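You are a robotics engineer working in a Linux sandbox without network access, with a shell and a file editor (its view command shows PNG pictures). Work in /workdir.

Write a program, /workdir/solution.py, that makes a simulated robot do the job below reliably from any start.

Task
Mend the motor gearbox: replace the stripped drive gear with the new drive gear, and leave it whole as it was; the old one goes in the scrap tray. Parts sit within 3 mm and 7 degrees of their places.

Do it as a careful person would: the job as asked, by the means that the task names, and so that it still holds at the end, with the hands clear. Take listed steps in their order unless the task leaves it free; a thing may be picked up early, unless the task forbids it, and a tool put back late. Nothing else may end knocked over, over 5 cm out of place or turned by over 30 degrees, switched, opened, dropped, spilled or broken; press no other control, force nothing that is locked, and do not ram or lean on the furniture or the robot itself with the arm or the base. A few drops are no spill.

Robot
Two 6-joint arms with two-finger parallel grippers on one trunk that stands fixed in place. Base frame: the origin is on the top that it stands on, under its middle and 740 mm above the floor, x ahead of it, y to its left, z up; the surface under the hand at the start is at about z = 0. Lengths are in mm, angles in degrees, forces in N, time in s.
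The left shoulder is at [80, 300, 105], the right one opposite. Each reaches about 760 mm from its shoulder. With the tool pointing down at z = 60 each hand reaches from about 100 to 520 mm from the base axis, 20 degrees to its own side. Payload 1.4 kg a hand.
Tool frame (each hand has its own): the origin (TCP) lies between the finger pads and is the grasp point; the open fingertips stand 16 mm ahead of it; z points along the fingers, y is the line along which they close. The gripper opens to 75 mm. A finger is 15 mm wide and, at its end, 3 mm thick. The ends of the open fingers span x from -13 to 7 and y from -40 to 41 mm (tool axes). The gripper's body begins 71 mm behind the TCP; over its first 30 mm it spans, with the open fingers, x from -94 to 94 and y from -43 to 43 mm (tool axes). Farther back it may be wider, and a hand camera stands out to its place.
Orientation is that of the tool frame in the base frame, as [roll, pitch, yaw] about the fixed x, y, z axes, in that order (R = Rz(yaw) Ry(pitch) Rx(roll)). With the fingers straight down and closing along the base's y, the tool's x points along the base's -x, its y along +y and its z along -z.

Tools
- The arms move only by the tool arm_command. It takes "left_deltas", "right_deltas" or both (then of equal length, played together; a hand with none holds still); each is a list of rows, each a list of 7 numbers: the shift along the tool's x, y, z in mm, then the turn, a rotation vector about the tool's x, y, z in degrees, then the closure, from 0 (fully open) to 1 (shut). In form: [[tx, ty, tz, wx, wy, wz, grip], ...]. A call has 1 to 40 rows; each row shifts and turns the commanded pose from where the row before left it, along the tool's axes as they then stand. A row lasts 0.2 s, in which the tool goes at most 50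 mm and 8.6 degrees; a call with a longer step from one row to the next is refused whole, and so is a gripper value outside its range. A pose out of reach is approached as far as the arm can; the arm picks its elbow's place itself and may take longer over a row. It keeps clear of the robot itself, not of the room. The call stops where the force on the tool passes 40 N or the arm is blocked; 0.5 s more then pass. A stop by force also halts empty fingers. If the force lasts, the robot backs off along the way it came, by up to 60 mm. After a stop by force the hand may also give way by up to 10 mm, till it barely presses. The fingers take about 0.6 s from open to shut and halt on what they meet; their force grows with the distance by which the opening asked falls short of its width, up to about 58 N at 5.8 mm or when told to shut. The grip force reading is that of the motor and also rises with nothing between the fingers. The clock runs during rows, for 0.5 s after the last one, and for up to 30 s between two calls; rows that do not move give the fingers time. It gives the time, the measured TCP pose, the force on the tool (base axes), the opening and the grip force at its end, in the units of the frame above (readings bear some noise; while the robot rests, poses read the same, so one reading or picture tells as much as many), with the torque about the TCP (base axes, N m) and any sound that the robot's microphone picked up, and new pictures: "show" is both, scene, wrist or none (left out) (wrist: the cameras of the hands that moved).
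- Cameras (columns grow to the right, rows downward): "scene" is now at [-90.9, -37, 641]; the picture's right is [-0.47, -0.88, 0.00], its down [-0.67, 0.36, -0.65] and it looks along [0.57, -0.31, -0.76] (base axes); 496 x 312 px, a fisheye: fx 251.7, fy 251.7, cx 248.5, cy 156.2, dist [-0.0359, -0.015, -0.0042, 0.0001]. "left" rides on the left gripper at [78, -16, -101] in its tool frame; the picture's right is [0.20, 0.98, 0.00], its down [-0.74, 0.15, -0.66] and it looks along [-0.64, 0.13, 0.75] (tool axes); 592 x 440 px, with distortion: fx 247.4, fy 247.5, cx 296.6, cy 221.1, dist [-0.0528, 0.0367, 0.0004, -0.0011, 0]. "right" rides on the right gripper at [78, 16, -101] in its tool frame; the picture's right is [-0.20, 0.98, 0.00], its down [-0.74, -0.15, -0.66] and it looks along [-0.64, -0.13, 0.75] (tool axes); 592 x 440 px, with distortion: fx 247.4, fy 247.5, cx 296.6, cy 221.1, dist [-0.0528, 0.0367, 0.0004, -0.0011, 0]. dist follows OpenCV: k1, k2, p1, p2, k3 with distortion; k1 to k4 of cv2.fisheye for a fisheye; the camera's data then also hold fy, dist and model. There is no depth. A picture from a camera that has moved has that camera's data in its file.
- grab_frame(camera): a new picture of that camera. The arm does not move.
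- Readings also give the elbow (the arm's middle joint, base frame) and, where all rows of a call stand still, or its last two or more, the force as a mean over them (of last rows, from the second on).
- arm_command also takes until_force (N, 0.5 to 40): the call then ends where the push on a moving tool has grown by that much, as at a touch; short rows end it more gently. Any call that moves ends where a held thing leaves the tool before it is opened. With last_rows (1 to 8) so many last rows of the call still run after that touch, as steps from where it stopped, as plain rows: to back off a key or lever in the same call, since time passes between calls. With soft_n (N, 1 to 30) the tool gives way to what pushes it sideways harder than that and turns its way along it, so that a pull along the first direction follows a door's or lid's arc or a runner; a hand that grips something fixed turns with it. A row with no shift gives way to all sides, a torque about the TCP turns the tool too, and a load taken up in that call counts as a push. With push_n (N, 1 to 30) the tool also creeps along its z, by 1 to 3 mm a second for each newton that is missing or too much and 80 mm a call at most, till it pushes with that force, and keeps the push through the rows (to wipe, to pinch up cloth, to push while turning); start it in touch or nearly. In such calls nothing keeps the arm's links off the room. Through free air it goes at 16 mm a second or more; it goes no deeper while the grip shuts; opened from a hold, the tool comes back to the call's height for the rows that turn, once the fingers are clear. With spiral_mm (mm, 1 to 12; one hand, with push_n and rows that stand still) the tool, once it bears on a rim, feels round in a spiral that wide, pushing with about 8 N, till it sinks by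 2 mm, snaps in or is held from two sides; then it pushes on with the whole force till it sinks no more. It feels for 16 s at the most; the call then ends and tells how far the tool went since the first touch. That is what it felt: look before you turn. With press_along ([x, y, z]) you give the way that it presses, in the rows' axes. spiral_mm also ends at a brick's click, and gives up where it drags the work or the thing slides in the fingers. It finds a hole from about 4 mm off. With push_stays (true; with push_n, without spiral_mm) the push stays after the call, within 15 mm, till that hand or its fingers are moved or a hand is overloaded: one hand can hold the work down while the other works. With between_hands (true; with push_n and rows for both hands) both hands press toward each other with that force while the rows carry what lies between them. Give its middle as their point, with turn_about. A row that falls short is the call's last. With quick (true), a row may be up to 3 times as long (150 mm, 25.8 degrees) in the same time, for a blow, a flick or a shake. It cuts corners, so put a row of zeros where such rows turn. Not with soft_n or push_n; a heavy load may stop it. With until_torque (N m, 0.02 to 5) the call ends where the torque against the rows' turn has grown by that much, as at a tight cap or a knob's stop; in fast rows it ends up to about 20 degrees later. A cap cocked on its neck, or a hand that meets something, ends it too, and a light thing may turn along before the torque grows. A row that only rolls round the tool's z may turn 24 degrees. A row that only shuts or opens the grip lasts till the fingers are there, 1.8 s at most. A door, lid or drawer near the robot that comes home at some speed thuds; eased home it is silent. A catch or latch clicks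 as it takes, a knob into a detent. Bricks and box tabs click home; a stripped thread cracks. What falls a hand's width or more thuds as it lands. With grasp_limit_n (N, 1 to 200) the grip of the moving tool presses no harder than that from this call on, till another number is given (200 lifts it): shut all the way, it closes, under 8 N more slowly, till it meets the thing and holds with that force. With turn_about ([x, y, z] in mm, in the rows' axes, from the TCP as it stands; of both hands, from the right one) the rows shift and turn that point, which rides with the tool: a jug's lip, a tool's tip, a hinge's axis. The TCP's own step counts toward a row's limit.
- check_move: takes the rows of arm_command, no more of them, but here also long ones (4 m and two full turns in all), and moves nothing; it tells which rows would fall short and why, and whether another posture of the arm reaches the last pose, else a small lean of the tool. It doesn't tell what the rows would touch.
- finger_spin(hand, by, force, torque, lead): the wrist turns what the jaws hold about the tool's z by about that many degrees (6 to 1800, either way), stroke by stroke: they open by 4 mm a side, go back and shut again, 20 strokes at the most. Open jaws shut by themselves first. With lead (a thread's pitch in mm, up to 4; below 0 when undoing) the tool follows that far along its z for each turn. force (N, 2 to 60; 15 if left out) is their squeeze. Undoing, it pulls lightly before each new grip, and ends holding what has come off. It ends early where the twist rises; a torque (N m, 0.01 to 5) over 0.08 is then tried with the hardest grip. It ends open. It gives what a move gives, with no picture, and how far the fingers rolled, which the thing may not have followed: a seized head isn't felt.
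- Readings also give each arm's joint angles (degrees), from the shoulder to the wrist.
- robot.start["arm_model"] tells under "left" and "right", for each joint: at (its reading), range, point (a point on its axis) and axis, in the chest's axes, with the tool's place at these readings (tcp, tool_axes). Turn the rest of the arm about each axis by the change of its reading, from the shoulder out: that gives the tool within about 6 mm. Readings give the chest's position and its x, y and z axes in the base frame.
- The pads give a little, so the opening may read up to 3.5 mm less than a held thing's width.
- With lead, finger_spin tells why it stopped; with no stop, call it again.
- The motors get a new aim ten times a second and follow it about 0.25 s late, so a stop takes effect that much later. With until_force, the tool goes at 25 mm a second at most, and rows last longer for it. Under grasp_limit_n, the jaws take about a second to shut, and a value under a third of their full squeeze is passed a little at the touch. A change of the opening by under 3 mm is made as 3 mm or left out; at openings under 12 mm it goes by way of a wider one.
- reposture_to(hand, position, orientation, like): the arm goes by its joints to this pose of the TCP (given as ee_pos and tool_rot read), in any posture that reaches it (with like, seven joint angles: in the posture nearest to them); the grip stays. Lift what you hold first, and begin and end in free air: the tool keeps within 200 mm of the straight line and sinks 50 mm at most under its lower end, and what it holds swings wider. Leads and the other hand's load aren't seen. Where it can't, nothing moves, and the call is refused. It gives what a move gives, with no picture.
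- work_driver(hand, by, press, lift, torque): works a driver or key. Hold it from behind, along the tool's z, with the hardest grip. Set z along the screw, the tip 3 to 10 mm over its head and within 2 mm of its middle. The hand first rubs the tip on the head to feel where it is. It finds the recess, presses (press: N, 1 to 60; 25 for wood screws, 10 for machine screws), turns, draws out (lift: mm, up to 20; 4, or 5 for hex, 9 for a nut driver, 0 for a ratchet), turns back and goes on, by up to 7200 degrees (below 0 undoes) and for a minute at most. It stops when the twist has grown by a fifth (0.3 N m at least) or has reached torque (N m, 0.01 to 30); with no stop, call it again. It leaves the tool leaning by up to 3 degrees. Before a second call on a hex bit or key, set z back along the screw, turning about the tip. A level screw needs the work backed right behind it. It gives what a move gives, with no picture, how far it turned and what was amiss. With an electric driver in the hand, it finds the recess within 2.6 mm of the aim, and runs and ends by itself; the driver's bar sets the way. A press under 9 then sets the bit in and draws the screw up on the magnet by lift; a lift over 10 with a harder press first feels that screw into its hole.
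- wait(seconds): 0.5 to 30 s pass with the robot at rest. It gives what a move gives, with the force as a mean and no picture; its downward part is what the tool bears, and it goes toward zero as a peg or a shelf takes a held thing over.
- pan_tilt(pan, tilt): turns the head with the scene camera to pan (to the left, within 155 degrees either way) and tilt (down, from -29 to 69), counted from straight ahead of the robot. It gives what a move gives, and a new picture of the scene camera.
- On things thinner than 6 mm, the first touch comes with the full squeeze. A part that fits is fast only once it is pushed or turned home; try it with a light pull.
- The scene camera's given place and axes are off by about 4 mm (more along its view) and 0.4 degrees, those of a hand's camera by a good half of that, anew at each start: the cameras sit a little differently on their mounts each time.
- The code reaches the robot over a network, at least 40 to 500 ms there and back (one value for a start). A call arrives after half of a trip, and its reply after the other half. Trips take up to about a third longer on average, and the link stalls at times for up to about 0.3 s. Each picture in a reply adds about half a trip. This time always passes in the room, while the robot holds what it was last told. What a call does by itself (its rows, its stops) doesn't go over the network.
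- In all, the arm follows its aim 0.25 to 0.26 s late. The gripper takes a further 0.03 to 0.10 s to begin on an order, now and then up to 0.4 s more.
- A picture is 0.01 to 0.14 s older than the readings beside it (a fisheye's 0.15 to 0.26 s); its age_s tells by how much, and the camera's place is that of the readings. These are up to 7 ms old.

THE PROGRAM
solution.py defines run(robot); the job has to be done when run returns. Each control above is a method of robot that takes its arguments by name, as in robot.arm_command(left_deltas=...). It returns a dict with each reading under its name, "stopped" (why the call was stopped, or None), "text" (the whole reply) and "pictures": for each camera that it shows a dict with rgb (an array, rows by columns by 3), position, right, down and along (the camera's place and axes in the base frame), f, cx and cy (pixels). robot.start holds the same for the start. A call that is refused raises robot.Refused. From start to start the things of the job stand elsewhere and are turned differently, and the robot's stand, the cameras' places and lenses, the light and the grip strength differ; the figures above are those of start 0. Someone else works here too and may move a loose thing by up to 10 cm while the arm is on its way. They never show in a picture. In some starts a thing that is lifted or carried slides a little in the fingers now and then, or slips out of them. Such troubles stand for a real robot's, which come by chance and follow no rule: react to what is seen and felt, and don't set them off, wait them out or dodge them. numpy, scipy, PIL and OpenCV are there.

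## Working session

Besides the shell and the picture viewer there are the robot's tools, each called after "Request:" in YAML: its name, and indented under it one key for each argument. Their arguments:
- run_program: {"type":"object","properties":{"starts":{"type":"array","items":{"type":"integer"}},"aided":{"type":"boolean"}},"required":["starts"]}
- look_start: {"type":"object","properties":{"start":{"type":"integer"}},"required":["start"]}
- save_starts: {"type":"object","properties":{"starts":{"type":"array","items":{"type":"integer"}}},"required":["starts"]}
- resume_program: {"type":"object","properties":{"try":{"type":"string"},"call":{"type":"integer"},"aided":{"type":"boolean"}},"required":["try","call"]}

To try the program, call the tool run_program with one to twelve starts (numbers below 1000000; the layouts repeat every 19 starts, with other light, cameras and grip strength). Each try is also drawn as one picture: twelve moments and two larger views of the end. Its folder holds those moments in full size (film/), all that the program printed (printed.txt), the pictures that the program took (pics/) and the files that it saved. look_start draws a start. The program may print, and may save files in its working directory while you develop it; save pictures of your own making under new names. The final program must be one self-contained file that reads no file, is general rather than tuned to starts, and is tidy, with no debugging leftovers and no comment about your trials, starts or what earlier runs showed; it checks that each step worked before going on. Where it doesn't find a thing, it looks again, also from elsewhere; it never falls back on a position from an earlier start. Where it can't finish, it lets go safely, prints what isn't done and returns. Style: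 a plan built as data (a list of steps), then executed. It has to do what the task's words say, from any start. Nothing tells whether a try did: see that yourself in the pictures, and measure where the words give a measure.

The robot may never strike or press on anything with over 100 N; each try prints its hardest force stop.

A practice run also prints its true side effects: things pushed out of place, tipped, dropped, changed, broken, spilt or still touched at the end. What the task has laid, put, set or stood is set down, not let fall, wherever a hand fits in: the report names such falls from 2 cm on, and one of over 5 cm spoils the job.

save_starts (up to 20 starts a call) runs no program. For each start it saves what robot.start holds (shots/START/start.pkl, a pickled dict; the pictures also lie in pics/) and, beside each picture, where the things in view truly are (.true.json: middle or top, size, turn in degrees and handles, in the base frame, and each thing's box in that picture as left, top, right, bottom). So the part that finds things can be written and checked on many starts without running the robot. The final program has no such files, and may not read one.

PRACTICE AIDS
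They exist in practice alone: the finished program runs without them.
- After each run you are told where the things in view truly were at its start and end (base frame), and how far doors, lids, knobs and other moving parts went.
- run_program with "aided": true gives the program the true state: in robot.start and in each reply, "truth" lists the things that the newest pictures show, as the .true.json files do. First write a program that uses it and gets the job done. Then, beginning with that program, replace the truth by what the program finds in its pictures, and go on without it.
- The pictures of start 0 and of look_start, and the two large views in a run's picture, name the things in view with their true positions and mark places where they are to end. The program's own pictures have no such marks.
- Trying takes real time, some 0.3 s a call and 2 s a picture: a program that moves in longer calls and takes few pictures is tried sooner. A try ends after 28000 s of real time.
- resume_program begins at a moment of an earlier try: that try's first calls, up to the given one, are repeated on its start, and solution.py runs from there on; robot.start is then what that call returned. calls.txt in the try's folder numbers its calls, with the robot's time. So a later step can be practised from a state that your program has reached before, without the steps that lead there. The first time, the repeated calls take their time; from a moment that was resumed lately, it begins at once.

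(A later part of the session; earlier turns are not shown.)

```bash
cd /workdir; cat src/f_arm.py src/g_bench.py
```

```text
# ----------------------------------------------------------------------------- arms

class Mishap(Exception):
    """Something did not go as planned."""


FINGER = np.array([(-50.9, 2.2, -35), (-17.8, 0, 2.2), (-5.3, 0, 16), (5.1, 0, 16),  # its outline, y from the pad
                   (5.7, 2.6, 16.2), (5.9, 7.4, -11.4), (6.1, 20.5, -43)])
FINGER_HULLS = (np.array([(-17.8, 0, 2.2), (-5.3, 0, 16), (5.7, 0, 16), (5.7, 2.6, 16.2), (-5.3, 2.6, 16),
                          (5.9, 7.4, -11.4), (5.9, 0, -11.4), (-30, 0, -11.4), (-30, 3, -11.4)]),
                np.array([(5.9, 7.4, -11.4), (5.9, 0, -11.4), (-30, 0, -11.4), (-30, 3, -11.4),
                          (6.3, 26, -56), (6.3, 0, -56), (-66, 0, -56), (-66, 6, -56)]))
PALM = np.array([(x, y, z) for x in (-70, 14) for y in (-70, 70) for z in (-140, -50)], float)
FINGER_BALLS = np.array([(4, 1.5, 14.5, 4.5), (-4, 1.5, 14.5, 4.5), (2, 3, 2, 7), (-14, 2, 2, 6),
                         (1, 5, -14, 10), (-13, 4, -14, 9), (-28, 3, -14, 8), (-4, 10, -35, 16), (-25, 8, -35, 14),
                         (-45, 4, -35, 12), (-6, 13, -56, 20), (-30, 11, -56, 18), (-56, 7, -56, 17)])
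BODY_BALLS = np.array([*((x, y, -64, 18) for x in (-60, -40, -20, 0) for y in (-32, 0, 32)),
                       *((x, y, -86, 25) for x in (-79, -53, -27, 0) for y in (-28, 0, 28)),
                       (-44, 0, -125, 55), (-44, 0, -175, 55), (25, 0, -103, 24), (50, 0, -102, 28)])
FULL_WIDTH = 75.0
JOINTS = [0, 1, 3, 4, 5, 6]
OFFSET_DOUBT = (0.6, 0.7, 0.7, 2.5, 2.2, 2.2)  # degrees between the motors' readings and the links
SLACK_DOUBT = np.array((0.18, 0.12, 0.15, 0.2, 0.2, 0.2))  # and the part of that which comes and goes
SLACK_TRAVEL = np.array((0.6, 15, 15, 15, 1, 1))  # degrees of a joint's motion in which its slack changes
FRICTION = (0.16, 0.41, 0.5, 0.38, 0.25, 0.25)  # degrees by which a joint trails its command
SMALL_TIPS = np.arange(0, 8, 0.5)  # degrees by which a pose may be missed at the end of a joint's range
STIFFNESS = np.array((80, 80, 80, 10, 10, 10))  # N m a radian


class Arm:
    """One arm: where its tool truly is, and how to get it to a true pose in spite of its soft joints."""

    def __init__(self, robot, side, belief):
        self.robot, self.side, self.belief = robot, side, belief
        model, chest = robot.start["arm_model"][side], np.array(robot.start["chest position"])
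        self.rest, self.limits = np.array(model["at"])[JOINTS], np.array(model["range"])[JOINTS]
        self.points, self.axes = np.array(model["point"])[JOINTS] + chest, unit(np.array(model["axis"])[JOINTS])
        self.tip = frame(model["tcp"] + chest, Rotation.from_matrix(np.array(model["tool_axes"]).T).as_matrix())
        self.outward = 1 if side == "left" else -1
        self.mount = frame((78, -16 * self.outward, -99.5), turn((0, 0, 90 - 11.72 * self.outward)) @ turn((-41.05, 0, 0)))
        self.offsets, self.shift = belief.add(OFFSET_DOUBT), belief.add((3, 3, 3))
        self.tilt, self.reach, self.slack = belief.add((0.6, 0.6)), belief.add((1, 1, 1)), belief.add(SLACK_DOUBT)
        self.servo = Belief()
        self.friction, self.droop, self.load = (self.servo.add(doubt) for doubt in ([0.1] * 6, [0.15] * 6, [0.0]))
        self.servo.mean[self.friction] = FRICTION
        self.joints, self.opening, self.held = None, FULL_WIDTH, None
        self.note(robot.start)
        self.aim = self.reading
        self.lever = self.chain(self.joints)[1][:3]

    def chain(self, joints):
        """The tool's pose at these joint angles, and its motion for a degree of each."""
        pose, points, axes = np.eye(4), np.empty((6, 3)), np.empty((6, 3))
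        for i, (point, axis) in enumerate(zip(self.points, self.axes)):
            points[i], axes[i] = pose[:3, :3] @ point + pose[:3, 3], pose[:3, :3] @ axis
            rotation = turn(axis * (joints[i] - self.rest[i]))
            pose = pose @ frame(point - rotation @ point, rotation)
        pose = pose @ self.tip
        return pose, np.vstack([np.radians(np.cross(axes, pose[:3, 3] - points)).T, axes.T])

    def solve(self, pose, joints):
        """The joint angles of a pose, from near `joints`; None where there are none."""
        scale = np.array((1, 1, 1, 3, 3, 3))
        for _ in range(25):
            reached, motion = self.chain(joints)
            miss, motion = scale * gap_between(reached, pose), scale[:, None] * motion
            if np.linalg.norm(miss) < 0.01:
                return joints
            step = np.linalg.solve(motion.T @ motion + 0.003 * np.eye(6), motion.T @ miss)
            joints = joints + step * min(1, 25 / np.abs(step).max())
        return None

    def errors(self, state):
        """What takes the readings to the truth: joint offsets, a frame before the arm and one after it."""
        tilt = nudge(np.r_[0, 0, 0, state[self.tilt], 0])
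        foot = frame(self.tip[:3, 3] + state[self.shift] - self.lever @ state[self.offsets])
        return state[self.offsets] + state[self.slack], foot @ tilt @ frame(-self.tip[:3, 3]), frame(state[self.reach])

    def pose(self, state=None, joints=None):
        offsets, before, after = self.errors(self.belief.mean if state is None else state)
        return before @ self.chain((self.joints if joints is None else joints) + offsets)[0] @ after

    def blocks(self):
        return np.r_[self.offsets, self.shift, self.tilt, self.reach, self.slack]

    def joints_for(self, pose, near=None, margin=1.0, tips=(0,)):
        """The readings at which the tool truly has this pose, tipped outward by the first of `tips` that will do."""
        course = self.polar(pose[:3, 3])[0]
        if near is None:
            roll = wrap(course_of(pose) - course)
            near = np.array((course * self.axes[0, 2], 15, 100, 45, 90, roll * self.axes[5, 2]))
        offsets, before, after = self.errors(self.belief.mean)
        for tip in tips:
            tipped = frame(pose[:3, 3], turn(-tip * bearing(course + 90)) @ pose[:3, :3])
            joints = self.solve(inverse(before) @ tipped @ inverse(after), near + offsets)
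            if joints is not None and (np.abs(joints - offsets - self.limits.mean(axis=1))
                                       < np.ptp(self.limits, axis=1) / 2 - margin).all():
                return joints - offsets
        return None

    def polar(self, point):
        """A point's heading from the arm's foot, and its distance."""
        away = point[:2] - self.points[0, :2]
        return heading(away), float(np.linalg.norm(away))

    def note(self, reply):
        side, before = self.side, self.joints
        self.reading = frame(reply[f"{side}_ee_pos"],
                             Rotation.from_euler("xyz", reply[f"{side}_tool_rot"], degrees=True).as_matrix())
        rough = np.array(reply[f"{side}_joint angles"])[JOINTS]
        fine = self.solve(self.reading, rough)
        self.joints = rough if fine is None else fine
        self.width, self.force = reply[f"{side}_grip_width"], np.array(reply[f"{side}_contact_force"])
        self.picture = reply["pictures"].get(side)
        if before is not None:
            self.belief.fade(self.slack, 0.97 * np.exp(-np.abs(self.joints - before) / SLACK_TRAVEL), SLACK_DOUBT)

    def send(self, aims, look):
        """Plays commanded poses, one to a row."""
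        closure = float(np.clip(1 - self.opening / FULL_WIDTH, 0, 1))
        for first in range(0, len(aims), 40):
            rows = []
            for aim in aims[first:first + 40]:
                step = inverse(self.aim) @ aim
                rows.append([*step[:3, 3].tolist(), *turn_of(step[:3, :3]).tolist(), closure])
                self.aim = aim
            show = "wrist" if look and first + 40 >= len(aims) else "none"
            reply = self.robot.arm_command(**{f"{self.side}_deltas": rows}, show=show)
            self.note(reply)
            if reply["stopped"] or "out of reach" in reply["text"]:
                self.aim = self.reading
                raise Mishap(f"the {self.side} hand was stopped: {reply['stopped'] or 'out of reach'}")

    def bear(self, weight):
        """From now on the hand bears about this weight."""
        self.servo.fade(self.load, 0.0, 0.2 * weight)
        self.servo.mean[self.load] = weight

    def lead(self, joints, lean):
        """How far each joint's command must lead it, for a unit of each of the servo's figures."""
        give = self.chain(joints)[1][2] * np.degrees(np.degrees(1e-3)) / STIFFNESS
        return np.c_[np.diag(lean), np.eye(6), give]

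    def command(self, joints, lean, press=0.0):
        lead = self.lead(joints, lean)
        return joints + lead @ self.servo.mean - lead[:, -1] * press

    def through(self, poses):
        """The joint angles from here through these true poses."""
        path = [self.joints]
        for pose in poses:
            path.append(self.joints_for(pose, path[-1], tips=SMALL_TIPS))
            if path[-1] is None:
                raise Mishap(f"the {self.side} hand cannot reach {pose[:3, 3].round()}")

    def play(self, rows, press=None, look=True):
        """Goes through joint angles, one to a row, pressing down by `press` newtons in each."""
        aims, lean, start = [], np.zeros(6), self.joints
        for before, joints, push in zip([start, *rows], rows, np.broadcast_to(0 if press is None else press, len(rows))):
            lean = np.clip(lean + (joints - before) / 0.1, -1, 1)
            aims.append(self.chain(self.command(joints, lean, push))[0])
        self.send(aims, look)
        if press is None:
            self.servo.blur(self.droop, 0.06 + 0.015 * np.minimum(np.abs(rows[-1] - start), 10))
            self.servo.observe(self.lead(rows[-1], lean), self.command(rows[-1], lean) - self.joints,
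                               np.where(np.abs(lean) > 0.9, 0.13, 0.5))

    def follow(self, path, pace=35.0, press=None, look=True):
        """Follows a path of joint angles, easing in and out; it ends pressing down by `press` newtons."""
        poses = [self.chain(joints)[0] for joints in path]
        ends = np.cumsum([0, *(span(a, b) for a, b in zip(poses, poses[1:]))])
        marks = [0.0]
        while marks[-1] < ends[-1]:
            done, left = marks[-1], ends[-1] - marks[-1]
            marks.append(done + min(pace, 5 + 0.8 * done, 1.2 + 0.45 * left))
        if press:
            press, marks = np.r_[np.zeros(len(marks) - 1), press / 2, press], marks + 2 * marks[-1:]
        self.play(np.array([np.interp(marks[1:], ends, column) for column in path.T]).T, press, look)

    def go(self, goal, **options):
        """Takes the tool straight to a true pose."""
        start = self.pose()
        shares = np.linspace(0, 1, 2 + int(span(start, goal) / 8))[1:]
        self.follow(self.through([toward(start, goal, share) for share in shares]), **options)

    def balls(self, width):
        """Balls that hold the hand with some room to spare: their middles in the tool's frame, and their radii."""
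        fingers = [(FINGER_BALLS + (0, width / 2, 0, 0)) * (1, side, 1, 1) for side in (1, -1)]
        return np.vstack([*fingers, BODY_BALLS, (*carry(self.mount, (0, 0, -10)), 36)])

    def grip(self, width, look=True):
        """Lets the joints go slack where they are, then opens or shuts the fingers."""
        self.opening = width
        self.send([self.chain(self.command(self.joints, np.zeros(6)))[0]] * 4, look)

    def snap(self):
        """A picture from where the hand now rests."""
        if self.picture is None:
            self.picture = self.robot.grab_frame(camera=self.side)["pictures"][self.side]
        return self.picture

    def view(self):
        back = inverse(self.mount)
        hulls = [(hull + (0, self.width / 2, 0)) * (1, side, 1) for hull in FINGER_HULLS for side in (1, -1)]
        return View(self.snap(), [ConvexHull(carry(back, hull)).equations - (0, 0, 0, 1.2) for hull in [*hulls, PALM]])

    def eye(self, state=None):
        return self.pose(state) @ self.mount

    def find_mount(self, rng):
        """Finds how the camera sits on the hand from the outline of the open fingers."""
        view, points, runs, lines = View(self.snap()), [], [], []
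        for side in (1, -1):
            corners = (FINGER + (0, self.width / 2, 0)) * (1, side, 1)
            for start, end in zip(corners, corners[1:]):
                count = 2 + int(np.linalg.norm(end - start) / 3)
                points += [start + (end - start) * (i + 0.5) / count for i in range(count)]
                runs += [(start - end) * side / count] * count
                lines += [len(lines)] * count
        steps, lines = np.tile((0.5, 0, 0), (len(lines), 1)), np.array(lines)

        def see(poses):
            return Edges(view, carry(poses[0], points), runs @ poses[0][:3, :3].T, steps, 0 * lines, lines)

        def place(values):
            return [inverse(self.mount @ nudge(values))]

        mean, cov = np.zeros(6), np.diag((2.5, 2.5, 2.5, 0.25, 0.25, 0.25)) ** 2
        fit = max((refine(view, see, place, mean, cov, search(view, see, place, mean, cov, rng)) for _ in range(2)),
                  key=lambda fit: fit.found[0])
        if fit.found[0] > 0.65:
            self.mount = self.mount @ nudge(fit.values)
        return fit.found[0] > 0.65


class Head:
    """The scene camera."""
    held = None

    def __init__(self, robot, belief):
        self.robot, self.belief, self.picture = robot, belief, robot.start["pictures"]["scene"]
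        self.block = belief.add((4, 4, 6, 0.4, 0.4, 0.4))

    def aim_at(self, point):
        away = np.asarray(point) - self.picture["position"]
        tilt = np.degrees(np.arctan2(-away[2], np.hypot(*away[:2])))
        self.picture = self.robot.pan_tilt(pan=heading(away), tilt=float(min(tilt, 68)))["pictures"]["scene"]
        self.picture = self.robot.grab_frame(camera="scene")["pictures"]["scene"]

    def blocks(self):
        return self.block

    def eye(self, state=None):
        axes = Rotation.from_matrix(np.array([self.picture[key] for key in ("right", "down", "along")]).T)
        state = self.belief.mean if state is None else state
        return frame(self.picture["position"], axes.as_matrix()) @ nudge(state[self.block])

    def view(self):
        return View(self.picture)


# ----------------------------------------------------------------------------- the bench as it is seen

SLIDE_DOUBT = (4, 0.5, 4, 5, 5, 1)  # of a part that has slid in the fingers
ENOUGH = 40  # pixels of edge from which a thing can be judged
SURE = 0.45  # the share of them that must be borne out for a new place to be believed
THERE = 0.3  # and the share below which a thing has gone from its old place


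class Lost(Mishap):
    """A thing is not where it was believed to be."""

    def __init__(self, thing):
        super().__init__(f"the {thing.name} is not where it was")
        self.thing = thing


class Bench:
    """The arms, the head and the things, kept up to date by every picture."""

    def __init__(self, robot):
        self.belief, self.rng = Belief(), np.random.default_rng(0)
        self.arms = [Arm(robot, side, self.belief) for side in ("left", "right")]
        self.head = Head(robot, self.belief)
        self.things = {name: Thing(name, self.belief) for name in SHAPES}
        self.seen = {}
        case, board, spares = (self.things[name] for name in ("case", "board", "spares"))
        self.things["rest"].put(board, frame((7.7, 62.3, 0)), flat(2))
        for name in PARTS:
            self.mount(self.things[name], spares if name == "new gear" else case)

    def mount(self, part, parent):
        """Takes a part to be in its socket."""
        doubt = {"armature": (0.3, 0.3, 0.1, 0.5, 0.5, 0.02), "cover": flat(0.4, 0.7), "coil": flat(1.2)}
        part.put(parent, frame(SOCKETS[part.name, parent.name].place), doubt.get(part.name, flat(0.4)))

    def known(self):
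        return [thing for thing in self.things.values() if thing.known()]

    def fit(self, camera, view, things):
        """Fits the camera's and the things' places to a picture, within their doubts."""
        chosen = np.unique(np.concatenate([camera.blocks(), *(thing.blocks() for thing in things)]))
        shapes = [thing.shape for thing in things]

        def place(values):
            state = self.belief.mean.copy()
            state[chosen] = values
            back = inverse(camera.eye(state))
            return [back @ thing.pose(state) for thing in things]

        def see(poses):
            return sight(view, shapes, poses)

        mean, cov = self.belief.part(chosen)
        return chosen, refine(view, see, place, mean, cov, search(view, see, place, mean, cov, self.rng))

    def in_view(self, camera, view):
        back = inverse(camera.eye())
        outlines = {thing: carry(back @ thing.pose(), thing.outline) for thing in self.known()}
        return [thing for thing, points in outlines.items()
                if (view.inside(view.project(points), -30) & (points[:, 2] > 20)).any()]

    def look(self, camera):
        """Corrects the belief by a picture, allowing for things that were nudged or have slid."""
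        view, held = camera.view(), camera.held
        if held:
            held.put(camera, held.seat, held.doubt, held.pivot)
        things, self.seen = self.in_view(camera, view), {}
        if not things:
            return
        chosen, fit = self.fit(camera, view, things)
        for i in np.argsort(-fit.shown):
            thing, cov = things[i], self.belief.cov.copy()
            loose = not thing.socket() and thing.name != "rest"
            if fit.shown[i] > ENOUGH and (thing is held or loose and fit.found[i] < 0.6):
                self.belief.blur(thing.block, SLIDE_DOUBT if thing is held else flat(6, 4))
                other = self.fit(camera, view, things)[1]
                if other.found[i] > max(fit.found[i] + 0.1, SURE) and other.score() > fit.score():
                    fit = other
                else:
                    self.belief.cov = cov
        self.seen = {thing: found for thing, shown, found in zip(things, fit.shown, fit.found) if shown > ENOUGH}
        present = [thing for thing in things if self.seen.get(thing, 1) > THERE]
        if present and len(present) < len(things):
            chosen, fit = self.fit(camera, view, present)
        if present and fit.found @ fit.shown > SURE * fit.shown.sum():
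            slid = held and self.belief.cov[held.block[0], held.block[0]] > held.doubt[0] ** 2 + 1
            self.belief.learn(chosen, fit.values, fit.cov)
            if slid:
                held.put(camera, inverse(camera.pose()) @ held.pose(), held.doubt, held.pivot)
        return fit

    def expect(self, *things):
        """Makes sure that the last picture does not speak against these things."""
        for thing in things:
            if self.seen.get(thing, 1) < THERE:
                raise Lost(thing)

    def floors(self, points):
        """For each point, the thing on whose floor it lies (None for the table), and that floor's height."""
        under, heights = np.full(len(points), None), np.zeros(len(points))
        for name, (height, *half) in FLOORS.items():
            thing = self.things[name]
            if thing.known():
                on = (np.abs(carry(inverse(thing.pose()), points)[:, :2]) < half).all(axis=1)
                under[on], heights[on] = thing, height
        return under, heights

    def guesses(self, camera, view, thing, centre, reach):
        """The places within `reach` (along x and y) of `centre` where the picture is most like the thing."""
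        back, guesses = inverse(camera.eye()), []
        cell = 0.2 * np.linalg.norm(carry(back, centre))
        gap = np.clip(0.5 * np.abs(thing.outline[:, :2]).max() / cell * 0.1 * view.focal[0], 2.5, 5)
        steps = np.linspace(-cell / 2, cell / 2, int(0.2 * view.focal[0] / gap * 1.5))
        shifts = np.stack(np.meshgrid(steps, steps, [0]), axis=-1).reshape(-1, 3)
        counts = np.ceil(np.asarray(reach) * 2 / cell)
        axes = [(np.arange(count) - (count - 1) / 2) * cell for count in counts]
        twists = np.c_[back[:3, :3].T, np.zeros((3, 3))]
        for middle in centre * (1, 1, 0) + np.stack(np.meshgrid(*axes, [0]), axis=-1).reshape(-1, 3):
            thing.seat = None
            under, heights = self.floors(middle + shifts)
            if thing.name not in PARTS:
                under[:], heights[:] = None, 0
            for floor, height in set(zip(under, heights)):
                for stance in stances(thing):
                    pose = shifted(stance, middle + UP * height)
                    thing.parent, thing.seat = floor, inverse(pose_of(floor)) @ pose
                    group = [other for other in self.known() if thing in other.lineage()]
                    bodies = group + [floor] * (floor is not None)
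                    edges = sight(view, [body.shape for body in bodies], [back @ body.pose() for body in bodies], len(group))
                    weight = edges.length * np.clip(np.linalg.norm(edges.step, axis=1), 0, 0.5)
                    if weight.sum() > 6:
                        chosen = self.rng.choice(len(weight), 120, p=weight / weight.sum())
                        moves = edges.motion(np.tile(twists, (len(bodies), 1, 1)))[chosen] @ shifts[under == floor].T
                        scores = edges.likeness(view, moves.transpose(2, 0, 1), gap, chosen).mean(axis=1)
                        guesses.append((scores.max() * weight.sum() ** 0.25, floor,
                                        shifted(pose, shifts[under == floor][scores.argmax()])))
        return sorted(guesses, key=lambda guess: -guess[0])[:6]

    def locate(self, camera, thing, centre, reach):
        """Searches a picture for a thing whose place is not known. Tells whether it was found."""
        view, trials = camera.view(), []
        thing.put(None, None, flat(8, 6))
        for _, floor, pose in self.guesses(camera, view, thing, np.asarray(centre, float), reach):
            thing.put(floor, inverse(pose_of(floor)) @ pose, flat(8, 6))
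            things = self.in_view(camera, view)
            mine = np.array([thing in other.lineage() for other in things])
            if mine.any():
                fit = self.fit(camera, view, things)[1]
                trials.append((fit.shown[mine] @ (fit.found[mine] - SURE), floor, thing.seat))
        score, floor, seat = max(trials, key=lambda trial: trial[0], default=(0, None, None))
        thing.put(floor, seat if score > 5 else None, flat(8, 6))
        if thing.known():
            self.look(camera)
        return thing.known()


def stances(thing):
    """The ways in which a thing may stand, a few degrees apart."""
    period = {"tray": 90, "cover": 360}.get(thing.name, 1 if thing.name in PARTS else 360)
    return [upright(0, 0, yaw) for yaw in range(0, period, 10)]
```

```bash
cd /workdir; cat src/h_plan.py src/i_skill.py src/j_run.py
```

```text
# ----------------------------------------------------------------------------- grasps, places and routes

ROOM = 12  # mm kept between a travelling hand and anything else
MARGINS = (10, 5, 0)  # mm to spare where a hand works: the most that can be had is taken
JAW_GAP = 18  # mm by which the open fingers are wider than a part
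COURSES = (0, 15, -15, 30, -30, 50, -50, 70, -70, 90, -90)  # of the fingers, from straight away from the arm's foot


def parking(arm):
    """Where a hand waits: up, drawn in and off the middle of the table. A wall stands to the right."""
    course = 45 if arm.side == "left" else 0
    return frame(np.r_[arm.points[0, :2], 235] + 230 * bearing(course), tool_axes(course, 58))


def grasp_of(part, course, pitch):
    """The tool's pose in a part's frame that has its axis between the pads, with the fingers along `course`."""
    axes = tool_axes(course, pitch)
    place = -axes @ (1, 0, 14)
    place[2] = PARTS[part.name].toe - (axes @ (5.7, 0, 16))[2]
    return frame(place, axes)


def rise_of(part, parent):
    """How far the hand goes straight down to, and up from, a part on this parent."""
    socket = socket_of(part, parent)
    return max(30, part.height - PARTS[part.name].toe + 15, socket.stops[0] + 10 - socket.place[2] if socket else 0)


def placed(balls, poses):
    """All the balls at all the poses."""
    return np.vstack([np.c_[carry(pose, balls[:, :3]), balls[:, 3]] for pose in poses])


def body_of(part):
    """Points all over a part, as balls in its frame."""
    points = np.vstack([part.outline * (share, share, 1) for share in (1, 0.5)])
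    return np.c_[points, np.zeros(len(points))]


class Planner:
    """Chooses among the ways of doing a thing one that is within reach and clear of all that is known."""

    def __init__(self, bench):
        self.bench = bench

    def room(self, arm, balls, without=None, floor=-1.0):
        """The least gap between an arm's balls and what stands higher than `floor`, but for the thing `without`."""
        middles, radii = balls[:, :3], balls[:, 3]
        gaps = [solid.distance(middles) - 10 for solid in ROBOT] + ([middles[:, 2]] if floor < 0 else [])
        for pose in (parking(other) for other in self.bench.arms if other is not arm):
            gaps.append(PARKED_ARM.distance(carry(inverse(upright(*pose[:2, 3], course_of(pose))), middles)))
        for thing in self.bench.known():
            if thing is not without and not isinstance(thing.parent, Arm):
                pose = thing.pose()
                local = carry(inverse(pose), middles)
                gaps += [solid.distance(local) for solid in thing.shape if carry(pose, UP * solid.z1)[2] > floor]
        return (np.min(gaps, axis=0) - radii).min()

    def suits(self, arm, part, parent, pose, grasp, margin):
        """Can the open hand go straight down to the part at this pose, and up again?"""
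        poses = [above(pose @ grasp, height) for height in np.linspace(0, rise_of(part, parent), 5)]
        balls = placed(arm.balls(min(PARTS[part.name].width + JAW_GAP, FULL_WIDTH)), poses)
        return (arm.polar(pose[:3, 3])[1] > 160 + 4 * margin and self.room(arm, balls, part, pose[2, 3] + 1) > margin - 3
                and arm.joints_for(poses[-1], margin=1 + 0.4 * margin, tips=(0, 4 - 0.4 * margin)) is not None
                and arm.joints_for(poses[0], margin=2 + 0.4 * margin) is not None)

    def grasps(self, arm, part, pitch, margin):
        """The grasps at this pitch by which an arm can take a part from where it is."""
        pose = part.pose()
        away = arm.polar(pose[:3, 3])[0] - heading(pose[:3, 0])
        courses = away + np.array(COURSES) if PARTS[part.name].round else (0, 180)
        grasps = (grasp_of(part, course, pitch) for course in courses)
        return (grasp for grasp in grasps if self.suits(arm, part, part.parent, pose, grasp, margin))

    def spots(self, arm, part, parent):
        """Free places for a part on a thing's floor or on the table, in that thing's frame, the handiest first."""
        height, *half = FLOORS[parent.name] if parent else (0, 150, 500)
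        counts = (np.array(half) - part.radius - 8) // 14
        spots = np.stack(np.meshgrid(*(14 * np.arange(-count, count + 1) for count in counts), [height]), axis=-1)
        spots = spots.reshape(-1, 3) + (0 if parent else (300, 0, 0))
        places = carry(pose_of(parent), spots)
        reaches = {other: np.linalg.norm(places[:, :2] - other.points[0, :2], axis=1) for other in self.bench.arms}
        if parent is None:
            costs = sum(np.abs(reach - 310) for reach in reaches.values())
        elif parent.name == "board":
            to_case = np.linalg.norm(places - self.bench.things["case"].pose()[:3, 3], axis=1)
            costs = np.abs(reaches[arm] - 290) + to_case * (0.5 if part.height < 20 else -0.3)
        else:
            costs = np.linalg.norm(spots[:, :2], axis=1)
        for i in np.argsort(costs)[:250]:
            column = np.array([(*places[i] + UP * z, part.radius) for z in (5, part.height)])
            if self.room(arm, column, part, places[i, 2] + 1) > 14:
                yield spots[i]

    def seats(self, arm, part, grasp, parent, margin):
        """The places on `parent` at which an arm can set down a part that it holds by this grasp."""
        socket, base = socket_of(part, parent), pose_of(parent)
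        as_it_was = socket and parent.name == "case" and part.name != "new gear"
        for spot in [np.array(socket.place)] if socket else self.spots(arm, part, parent):
            away = arm.polar(carry(base, spot))[0] - heading(base[:3, 0]) - course_of(grasp)
            for yaw in [0] if as_it_was else away + np.array(COURSES if socket else COURSES[:5]):
                seat = upright(*spot[:2], yaw, spot[2])
                if self.suits(arm, part, parent, base @ seat, grasp, margin):
                    yield seat

    def ways(self, part, target):
        """The ways to bring a part to its target, or else to the table: (arm, grasp, parent, seat), the best first."""
        arms = sorted(self.bench.arms, key=lambda arm: arm.polar(part.pose()[:3, 3])[1])
        for parent, margin in product((target, None), MARGINS):
            if isinstance(part.parent, Arm):
                holds = [(part.parent, inverse(part.pose()) @ part.parent.pose())]
            else:
                holds = ((arm, grasp) for pitch in PARTS[part.name].pitches for arm in arms
                         for grasp in islice(self.grasps(arm, part, pitch, margin), None if socket_of(part, parent) else 1))
            for arm, grasp in holds:
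                for seat in self.seats(arm, part, grasp, parent, margin):
                    yield arm, grasp, parent, seat

    def load(self, arm):
        """Balls, in the tool's frame, that hold the hand and what it carries."""
        balls = [arm.balls(width) for width in (arm.width, min(arm.opening, FULL_WIDTH) or arm.width)]
        if arm.held:
            balls.append(placed(body_of(arm.held), [inverse(arm.pose()) @ arm.held.pose()]))
        return np.vstack(balls)

    @staticmethod
    def raised(arm, pose, height):
        """Joint angles that have the tool over this pose at `height` or more, tipped if need be."""
        course, reach = arm.polar(pose[:3, 3])
        lift = max(0, height - pose[2, 3])
        outward = bearing(course) * np.clip(220 - reach, 0, lift)
        return arm.joints_for(shifted(pose, UP * lift + outward), tips=range(0, 46, 3))

    def route(self, arm, goal):
        """Joint angles along the lowest clear way to a pose."""
        end, balls, routes = arm.joints_for(goal, tips=SMALL_TIPS), self.load(arm), []
        if end is None:
            raise Mishap(f"the {arm.side} hand cannot reach {goal[:3, 3].round()}")
        at_ends = self.room(arm, placed(balls, [arm.pose(), goal]))
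        for height in range(int(min(arm.pose()[2, 3], goal[2, 3])), 275, 15):
            knots = [arm.joints, self.raised(arm, arm.pose(), height), self.raised(arm, goal, height), end]
            if all(knot is not None for knot in knots):
                path = np.vstack([np.linspace(a, b, 2 + int(np.abs(b - a).max() / 1.5)) for a, b in zip(knots, knots[1:])])
                routes.append((self.room(arm, placed(balls, [arm.pose(joints=joints) for joints in path])), path))
                if routes[-1][0] > min(2 * ROOM, at_ends - 1):
                    break
        room, path = max(routes, key=lambda route: route[0], default=(-np.inf, None))
        if room < min(3, at_ends - 3):
            raise Mishap(f"the {arm.side} hand has no clear way to {goal[:3, 3].round()}")
        return path

    def vantage(self, arm, point, aside=0):
        """A clear pose from which the hand's camera sees a point from above, or None."""
        course = arm.polar(point)[0] + aside
        for pitch, height in ((85, 130), (78, 170), (70, 200), (58, 235)):
            pose = frame(UP * height, tool_axes(course, pitch))
            eye = carry(pose, arm.mount[:3, 3])
            back = (eye[2] - point[2]) / np.tan(np.radians(pitch - 24)) + eye @ bearing(course)
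            for more in (0, -40, 40, -80, 80, 140, 200):
                other = shifted(pose, point * (1, 1, 0) - bearing(course) * (back + more))
                if (arm.polar(other[:3, 3])[1] > 170 and arm.joints_for(other, margin=3) is not None
                        and self.room(arm, placed(self.load(arm), [other])) > 2 * ROOM):
                    return other
        return None


# ----------------------------------------------------------------------------- skills

HELD_DOUBT = (0.7, 0.4, 0.6, 0.6, 0.8, 0.4)  # along the fingers' course, across it and up; and about these
WORK_AREA = ((320, 60, 0), (170, 450))  # the middle of the table's part within reach, and half its size


class Worker:
    """What the robot can do with the things on the bench. Each skill checks its outcome and raises Mishap."""

    def __init__(self, robot):
        self.bench = Bench(robot)
        self.planner = Planner(self.bench)
        self.ceilings = {}  # for a hand down at its work, the height at which it is free again
        self.parked = set()

    def look(self, arm, *expected):
        self.bench.look(arm)
        self.bench.expect(*(thing for each in expected if each for thing in each.lineage()))

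    def leave(self, arm):
        """Takes a hand straight up from its work."""
        for _ in range(3):
            short = self.ceilings.get(arm, 0) - arm.pose()[2, 3]
            if short > 4:
                arm.go(above(arm.pose(), short), pace=8 if arm.held else 15)
        self.ceilings.pop(arm, None)

    def park(self, arm):
        if arm not in self.parked:
            self.leave(arm)
            arm.follow(self.planner.route(arm, parking(arm)), look=False)
            self.parked.add(arm)

    def travel(self, arm, goal):
        for other in self.bench.arms:
            if other is not arm:
                self.park(other)
        self.leave(arm)
        self.parked.discard(arm)
        arm.follow(self.planner.route(arm, goal), pace=20 if arm.held else 35)

    def settle(self, arm, aim, within, *expected, pace=12):
        """Brings the tool to a pose that each new picture may correct."""
        for _ in range(4):
            if span(arm.pose(), aim()) < 4 * within and np.linalg.norm(gap_between(arm.pose(), aim())[:3]) < within:
                break
            arm.go(aim(), pace=pace)
            self.look(arm, *expected)

    def begin(self):
        for arm in self.bench.arms:
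            arm.find_mount(self.bench.rng)
        for arm in self.bench.arms:
            self.park(arm)
        self.bench.head.aim_at(WORK_AREA[0])

    def end(self):
        for arm in self.bench.arms:
            self.park(arm)

    def find(self, thing):
        """Looks for a thing with the head, then with the hands from several sides."""
        bench = self.bench
        centre, reach = (thing.last_seen, (130, 130)) if thing.last_seen is not None else WORK_AREA
        if not bench.locate(bench.head, thing, centre, reach):
            raise Mishap(f"the {thing.name} was not found")

    def survey(self, thing):
        """Looks at a thing from close by, which also tells how the arm's readings are off."""
        point = carry(thing.pose(), UP * thing.height / 2)
        arm = min(self.bench.arms, key=lambda arm: arm.polar(point)[1])
        for aside in (20, -20):
            goal = self.planner.vantage(arm, point, aside)
            if goal is not None:
                self.travel(arm, goal)
                self.look(arm, thing)

    def take(self, arm, part, grasp):
        """Grips a part and lifts it clear."""
        parent, spec = part.parent, PARTS[part.name]
        rise = rise_of(part, parent)

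        def aim(height=0.0):
            return above(part.pose() @ grasp, height)

        arm.opening = spec.width + JAW_GAP
        self.travel(arm, aim(rise))
        self.look(arm, part)
        self.settle(arm, lambda: aim(rise), 3, part)
        self.ceilings[arm] = aim(rise)[2, 3]
        self.settle(arm, aim, 1.3, part)
        arm.grip(0)
        if not -3.5 < arm.width - spec.width < 2.5:
            arm.grip(spec.width + JAW_GAP, look=False)
            raise Lost(part)
        pivot = upright(0, 0, course_of(grasp), spec.toe + 4)
        seat = inverse(arm.pose()) @ part.pose()
        part.put(arm, shifted(seat, carry(seat, pivot[:3, 3]) * (0, -1, 0)), HELD_DOUBT, pivot)
        arm.held = part
        arm.bear(spec.weight)
        self.leave(arm)
        self.look(arm, part)

    def feel(self, arm, centre, radius):
        """Rubs the held part round on the rim that it rests on, pressing lightly, for it to sink in."""
        angles = np.arange(0, 541, 30)
        radii = radius * np.minimum(1, np.minimum(angles, 540 - angles) / 90)
        poses = [shifted(centre, size * bearing(angle)) for angle, size in zip(angles, radii)]
        arm.play(arm.through(poses)[1:], press=PARTS[arm.held.name].weight + 1.5)

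    def lower(self, arm, aim, last):
        """Lowers the held part to a pose, feeling for the way where it is held up."""
        part = arm.held
        arm.go(aim(), pace=5, press=PARTS[part.name].weight + 1.5 if last else 0)
        for radius in (0, 2, 3, 4.5, 6, None):
            self.look(arm)
            high = arm.pose()[2, 3] - aim()[2, 3]
            if high < (1.8 if last else 2.5):
                return
            if radius == 0:
                arm.go(aim(), pace=5, press=PARTS[part.name].weight + 1.5)
            elif radius:
                self.feel(arm, above(aim(), high - 1), radius)
        raise Mishap(f"the {part.name} stays {high:.0f} mm high")

    def put(self, arm, parent, seat):
        """Sets the held part down, lets go and makes sure that it stays."""
        part = arm.held
        socket, spec = socket_of(part, parent), PARTS[part.name]
        stops = [stop - seat[2, 3] for stop in socket.stops] if socket else [8]
        rise = rise_of(part, parent)

        def aim(height):
            return above(pose_of(parent) @ seat, height) @ inverse(part.pose()) @ arm.pose()

        self.travel(arm, aim(rise))
        self.look(arm, parent, part)
        self.ceilings[arm] = aim(rise)[2, 3]
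        self.settle(arm, lambda: aim(stops[0]), 0.9 if socket else 3, parent, part)
        for stop in stops[1:] + [0]:
            self.lower(arm, lambda: aim(stop), stop == 0)
        where = inverse(pose_of(parent)) @ part.pose()
        arm.bear(0)
        arm.grip(spec.width + JAW_GAP, look=False)
        arm.held = None
        if socket:
            self.bench.mount(part, parent)
            part.seat = seat
        else:
            part.put(parent, upright(*where[:2, 3], heading(where[:3, 0]), seat[2, 3]), flat(1.2, 0 if spec.round else 1.5))
        self.leave(arm)
        self.look(arm, part)

    def move(self, part, target):
        """Takes a part to its target, by way of the table where no single grasp will do."""
        for _ in range(6):
            if part.parent is target:
                return
            way = next(self.planner.ways(part, target), None)
            if way is None:
                break
            arm, grasp, parent, seat = way
            if arm.held:
                self.put(arm, parent, seat)
            else:
                self.take(arm, part, grasp)
        raise Mishap(f"the {part.name} cannot be brought to the {target.name}")


# ----------------------------------------------------------------------------- the job

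PLAN = [
    ("begin",),
    ("find", "case"), ("find", "board"), ("find", "spares"), ("find", "tray"),
    ("survey", "tray"), ("survey", "board"), ("survey", "case"),
    ("move", "coil", "board"),
    ("move", "armature", "rest"),
    ("move", "cover", "board"),
    ("move", "bearing", "board"),
    ("move", "ratchet", "board"),
    ("move", "spacer", "board"),
    ("move", "old gear", "tray"),
    ("move", "new gear", "case"),
    ("move", "spacer", "case"),
    ("move", "ratchet", "case"),
    ("move", "bearing", "case"),
    ("move", "cover", "case"),
    ("move", "armature", "case"),
    ("move", "coil", "case"),
    ("end",),
]


def run(robot):
    worker = Worker(robot)
    for number, (skill, *names) in enumerate(PLAN):
        try:
            getattr(worker, skill)(*(worker.bench.things[name] for name in names))
        except Mishap as mishap:
            print(f"Stopped, as {mishap}. Not done:", "; ".join(" ".join(step) for step in PLAN[number:]))
            return
    print("Done.")
```

```bash
cd /workdir; cat dev/mk.sh dev/main.py dev/dbg.py dev/vz.py dev/ed.py dev/pl.py dev/st.py dev/mont.py dev/crop.py; ls runs | tail -30; ls runs/009_start4 | head -30; du -sh runs; df -h . | tail -1
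```

```text
#!/bin/bash
cd /workdir; cat src/[a-z]_*.py dev/dbg.py dev/${1:-main}.py > solution.py; python -m py_compile solution.py
TN = {'case': 'drill gear case', 'board': 'strip-down board', 'spares': 'spares board', 'tray': 'scrap tray', 'coil': 'field coil', 'armature': 'armature', 'cover': 'gear cover',
      'bearing': 'ball bearing', 'ratchet': 'hammer ratchet', 'spacer': 'spindle spacer', 'old gear': 'stripped drive gear', 'new gear': 'drive gear'}
SPY = None
def pname(p): return getattr(p, 'name', getattr(p, 'side', None))
_look = Bench.look
def look(s, camera):
    t0 = time.process_time(); arm = isinstance(camera, Arm); before = camera.eye(); bp = camera.pose() if arm else before
    fit = _look(s, camera)
    err = ''
    for t in SPY.last.get('truth', []):
        for k, v in TN.items():
            th = s.things[k]
            if v == t['name'] and th.known() and (th is camera.held or th is FOCUS[0] or th is FOCUS[1]):
                p = th.pose(); c = carry(p, UP * (th.height / 2 if k in PARTS else t['centre'][2]))
                err += ' %s%s t%s/%.1f' % (k, (c - t['centre']).round(1), t['tilt'], lean_of(p))
    say('LOOK', SPY.n, pname(camera) or 'head', '%.1fs' % (time.process_time() - t0), ' '.join('%s %.2f' % (t.name, f) for t, f in s.seen.items()), 'moved', gap_between(bp, camera.pose() if arm else camera.eye()).round(1),
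        'held %s' % s.belief.mean[camera.held.block].round(1) if camera.held else '', 'ERR' + err if err else '')
    if fit is not None: cv2.imwrite('v%03d%s.jpg' % (SPY.n, '' if arm else 'h'), overlay(camera.picture, fit.edges, 2), [cv2.IMWRITE_JPEG_QUALITY, 70])
    keep('look', dict(n=SPY.n, side=pname(camera) or 'scene', pic={k: (cv2.imencode('.jpg', v, [cv2.IMWRITE_JPEG_QUALITY, 95])[1] if k == 'rgb' else v) for k, v in camera.picture.items()}, eye=camera.eye(), truth=dict(SPY.truth),
                      **(dict(mount=camera.mount, width=camera.width, joints=camera.joints) if arm else {}),
                      things={t.name: (t.pose(), pname(t.parent)) for t in s.known()}))
    return fit
Bench.look = look
FOCUS = [None, None]
def traced(cls, name, after=None):
    f = getattr(cls, name)
    def g(s, *a, **k):
        label = [pname(x) if isinstance(x, (Thing, Arm)) else x for x in a if isinstance(x, (Thing, Arm, int, float, bool, str))]
        if name == 'take': FOCUS[:] = a[1], a[1].lineage()[0]
        if name == 'put': FOCUS[:] = a[0].held, a[1].lineage()[0] if a[1] else None
        say('>>', name, *label, '#%d' % SPY.n); t0 = time.process_time()
        try: r = f(s, *a, **k)
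        except Mishap as m:
            say('!!', name, *label, m)
            if not getattr(m, 'told', 0): m.told = 1; print('#%d' % SPY.n, name, *label, '-', m)
            raise
        if after: say('<<', name, after(s, r, *a), '%.0fs' % (time.process_time() - t0))
        return r
    setattr(cls, name, g)
for n_ in ('move', 'take', 'put', 'find', 'survey', 'feel', 'park'): traced(Worker, n_)
traced(Worker, 'settle', lambda s, r, arm, aim, *a: gap_between(aim(), arm.pose()).round(1))
traced(Worker, 'lower', lambda s, r, arm, aim, *a: gap_between(aim(), arm.pose()).round(1))
traced(Bench, 'locate', lambda s, r, cam, th, *a: (r, th.pose()[:3, 3].round(), round(heading(th.pose()[:3, 0]))) if r else r)
traced(Arm, 'find_mount', lambda s, r, *a: r)
_run = run
def run(robot):
    global SPY
    SPY = Spy(robot)
    _run(SPY)
    print('calls', SPY.n, 'time', SPY.last.get('time_s'), 'cpu %.0f' % time.process_time())
# ---- development only
import pickle, time, re
np.set_printoptions(suppress=True, linewidth=200, precision=2)
LOGF = None
def say(*a):
    with open('notes.txt', 'a') as f: print(*a, file=f)
def keep(tag, item):
    with open('log.pkl', 'ab') as f: pickle.dump((tag, item), f)
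class Spy:
    def __init__(s, robot): s._r = robot; s.start = robot.start; s.Refused = robot.Refused; s.n = 0; s.last = robot.start; s.truth = {}; s._t(robot.start)
    def _t(s, r):
        for t in r.get('truth', []): s.truth[t['name']] = t
    def __getattr__(s, k):
        f = getattr(s._r, k)
        def call(**kw):
            r = f(**kw); s.n += 1; s.last = r; s._t(r)
            rows = kw.get('left_deltas') or kw.get('right_deltas') or []
            side = 'right' if 'right_deltas' in kw else 'left'
            say(f'  #{s.n} {k} {len(rows)}', {a: b for a, b in kw.items() if 'deltas' not in a and b != 'none'}, 't', r.get('time_s'), side, r.get(side + '_ee_pos'), 'F', r.get(side + '_contact_force'), 'w', r.get(side + '_grip_width'), r.get(side + '_grasp_force'), r.get('stopped') or '',
                [l for l in r['text'].split('\n') if not re.match(r'(left|right)_|time_s|chest|head pan', l)][:6] if r.get('stopped') or 'reach' in r['text'] or 'sound' in r['text'] or 'spiral_mm' in kw else '')
            return r
        return call
def overlay(pic, edges, sc=2, flip=True):
    im = cv2.resize(np.ascontiguousarray(pic['rgb'][:, :, ::-1]), None, fx=sc, fy=sc, interpolation=cv2.INTER_CUBIC)
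    miss = getattr(edges, 'miss', np.zeros(len(edges.pixels))); worth = getattr(edges, 'worth', np.ones(len(edges.pixels)))
    for p, m, w in zip(edges.pixels, miss, worth):
        c = (0, 255, 0) if abs(m) < 1 and w > 0.25 else (255, 0, 255)
        q = np.round((p + 0.5) * sc - 0.5).astype(int); k = 2 if sc >= 2 else 1
        if 0 <= q[0] < im.shape[1] and 0 <= q[1] < im.shape[0]: im[q[1]:q[1] + k, q[0]:q[0] + k] = c
    return np.ascontiguousarray(im[::-1, ::-1]) if flip and pic['model'] != 'fisheye' else im
import sys,os,glob
src=''.join(open(f).read() for f in sorted(glob.glob('/workdir/src/[a-z]_*.py')))+open('/workdir/dev/dbg.py').read()
exec(compile(src,'src','exec'))
from ld import load
def campose(p):
    return frame(p['position'],Rotation.from_matrix(np.array([p['right'],p['down'],p['along']]).T).as_matrix())
def toolpose(r,side): return frame(r[side+'_ee_pos'],Rotation.from_euler('xyz',r[side+'_tool_rot'],degrees=True).as_matrix())
def tile(ims,cols,out):
    h=max(i.shape[0] for i in ims); w=max(i.shape[1] for i in ims)
    ims=[np.pad(i,((0,h-i.shape[0]),(0,w-i.shape[1]),(0,0))) for i in ims]
    while len(ims)%cols: ims.append(np.zeros_like(ims[0]))
    cv2.imwrite(out,np.vstack([np.hstack(ims[i:i+cols]) for i in range(0,len(ims),cols)]))
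class Fake:
    def __init__(s,n): s.start=pickle.load(open(f'/workdir/shots/{n}/start.pkl','rb'))
def sub(f,a,b):
    f='/workdir/src/'+f; s=open(f).read(); assert s.count(a)==1,(f,a,s.count(a)); open(f,'w').write(s.replace(a,b))
def between(f,a,b,new):
    f='/workdir/src/'+f; s=open(f).read(); assert s.count(a)==1,(f,a,s.count(a)); i=s.index(a); j=s.index(b,i+1) if b else len(s); open(f,'w').write(s[:i]+new+s[j:])
# offline: plan the whole job on the true layouts
from vz import *
import json
N={'case':'drill gear case','board':'strip-down board','spares':'spares board','tray':'scrap tray'}
def truth(n): return {t['name']:t for f in glob.glob(f'/workdir/shots/{n}/pics/*.true.json') for t in json.load(open(f))['things']}
def easel_room(tr,balls):
    e=tr.get('gearbox leaflet')
    if not e: return 999
    P=upright(*e['centre'][:2],e['yaw']); l=carry(inverse(P),balls[:,:3])
    # local y points away from the robot; the sheet leans from the front foot to the back
    front=-96+np.clip(l[:,2],0,265)*0.45
    d=np.sqrt(np.maximum(np.abs(l[:,0])-210,0)**2+(np.maximum(front-l[:,1],0)*.9)**2+np.maximum(l[:,2]-265,0)**2)-balls[:,3]
    return d.min()
for n in map(int,sys.argv[1:]):
    W=Worker(Fake(n)); B=W.bench; P=W.planner; tr=truth(n); T=B.things
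    if any(v not in tr for v in N.values()): print(n,'missing',[v for v in N.values() if v not in tr]); continue
    for k,v in N.items(): T[k].put(None,upright(*tr[v]['centre'][:2],tr[v]['yaw']),flat(1,1))
    out=[]; t0=time.time(); worst=999; ez=999
    def goto(arm,goal):
        global worst,ez
        for o in B.arms:
            if o is not arm and o not in W.parked:
                W.parked.add(o); o.joints=P.route(o,parking(o))[-1]
        W.parked.discard(arm)
        path=P.route(arm,goal); b=placed(P.load(arm),[arm.pose(joints=j) for j in path]); worst=min(worst,P.room(arm,b)); (out.append('<room %.0f ends %.0f %.0f>'%(P.room(arm,b),P.room(arm,placed(P.load(arm),[arm.pose()])),P.room(arm,placed(P.load(arm),[goal])))) if P.room(arm,b)<5 else 0); ez=min(ez,easel_room(tr,placed(P.load(arm),[arm.pose(joints=j) for j in path[-5:]]))); arm.joints=path[-1]
    for a in B.arms:
        a.joints=a.joints_for(parking(a)); W.parked.add(a)
    try:
      for skill,*names in PLAN:
        if skill=='survey':
            th=T[names[0]]; point=carry(th.pose(),UP*th.height/2); arm=min(B.arms,key=lambda a:a.polar(point)[1])
            for aside in (20,-20):
                g=P.vantage(arm,point,aside)
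                if g is None: out.append('NOVANT '+th.name)
                else: goto(arm,g)
        if skill!='move': continue
        part,target=T[names[0]],T[names[1]]
        for _ in range(3):
            if part.parent is target: break
            way=next(P.ways(part,target),None)
            if way is None: raise Mishap('no way '+part.name)
            arm,g,to,seat=way; arm.opening=arm.width=min(75,PARTS[part.name].width+18); rise=rise_of(part,part.parent)
            src=part.pose(); goto(arm,above(src@g,rise)); ez=min(ez,easel_room(tr,placed(P.load(arm),[src@g])))
            part.put(arm,inverse(g),HELD_DOUBT); arm.held=part; arm.width=PARTS[part.name].width; arm.opening=0
            _,_,to,seat=next(P.ways(part,target)); dst=pose_of(to)@seat; goto(arm,above(dst@g,rise_of(part,to))); ez=min(ez,easel_room(tr,placed(P.load(arm),[dst@g])))
            part.put(to,seat,flat(1)); arm.held=None; arm.width=arm.opening=min(75,PARTS[part.name].width+18)
            f=lambda p:'%d/%d'%(arm.polar((p@g)[:3,3])[1],wrap(course_of(p@g)-arm.polar(p[:3,3])[0]))
            out.append('%s%s p%d %s>%s%s'%(part.name[:5],arm.side[0].upper(),round(np.degrees(np.arcsin(-g[2,2]))),f(src),f(dst),'' if to else ' TABLE'))
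    except Mishap as m: out.append('FAIL '+str(m))
    print(n,'%.0fs room %.0f easel %.0f'%(time.time()-t0,worst,ez),' | '.join(out),flush=True)
import sys,re,glob,numpy as np,collections
D=collections.defaultdict(list); feel=collections.Counter(); low=collections.defaultdict(list)
for f in sorted(sum((glob.glob(f'/workdir/runs/{a}*/notes.txt') for a in sys.argv[1:]),[])):
    cur=''
    for l in open(f):
        if l.startswith('>> move'): cur=' '.join(l.split()[2:-1])
        if l.startswith('>> feel'): feel[cur,f.split('/')[3]]+=1
        if l.startswith('LOOK'):
            for n,v in re.findall(r'(old gear|new gear|[a-z]+) (\d\.\d\d)\b',l.split('moved')[0]): D[n].append(float(v))
for n,v in D.items(): print('%-9s %4d'%(n,len(v)),np.percentile(v,[0,0.5,2,10,50,90]).round(2))
print(dict(feel))
import sys, numpy as np, cv2
# mont.py out cols scale [rot] files...
out=sys.argv[1]; cols=int(sys.argv[2]); sc=float(sys.argv[3]); fs=sys.argv[4:]
rot=fs[0]=='rot'
if rot: fs=fs[1:]
ims=[]
for f in fs:
    im=cv2.imread(f)
    if rot and 'scene' not in f: im=im[::-1,::-1]
    im=cv2.resize(im,None,fx=sc,fy=sc,interpolation=cv2.INTER_CUBIC)
    cv2.putText(im,f.split('/')[-1][:-4],(5,15),0,0.5,(0,255,255),1); ims.append(im)
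h=max(i.shape[0] for i in ims); w=max(i.shape[1] for i in ims)
ims=[np.pad(i,((0,h-i.shape[0]),(0,w-i.shape[1]),(0,0))) for i in ims]
while len(ims)%cols: ims.append(np.zeros_like(ims[0]))
cv2.imwrite(out,np.vstack([np.hstack(ims[i:i+cols]) for i in range(0,len(ims),cols)]))
import sys, numpy as np, cv2
# crop.py out scale gamma file:x0,y0,x1,y1 ...   (coordinates in the upright picture)
out=sys.argv[1]; sc=float(sys.argv[2]); g=float(sys.argv[3]); ims=[]
for a in sys.argv[4:]:
    f,b=a.split(':'); x0,y0,x1,y1=map(int,b.split(','))
    im=cv2.imread(f)
    if 'scene' not in f: im=im[::-1,::-1]
    im=cv2.resize(im[y0:y1,x0:x1],None,fx=sc,fy=sc,interpolation=cv2.INTER_CUBIC)
    ims.append((255*(im/255.)**g).astype(np.uint8))
h=max(i.shape[0] for i in ims)
cv2.imwrite(out,np.hstack([np.pad(i,((0,h-i.shape[0]),(0,4),(0,0))) for i in ims]))
002_start2
003_start2
004_start0
004_start14
004_start5
005_start5
006_start5
007_start5
008_start2
008_start4
009_start0
009_start1
009_start10
009_start11
009_start12
009_start2
009_start3
009_start5
009_start6
009_start7
009_start8
009_start9
1012M	runs
/dev/vda        252G  2.5G   79G   4% /ls: cannot access 'runs/009_start4': No such file or directory
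```

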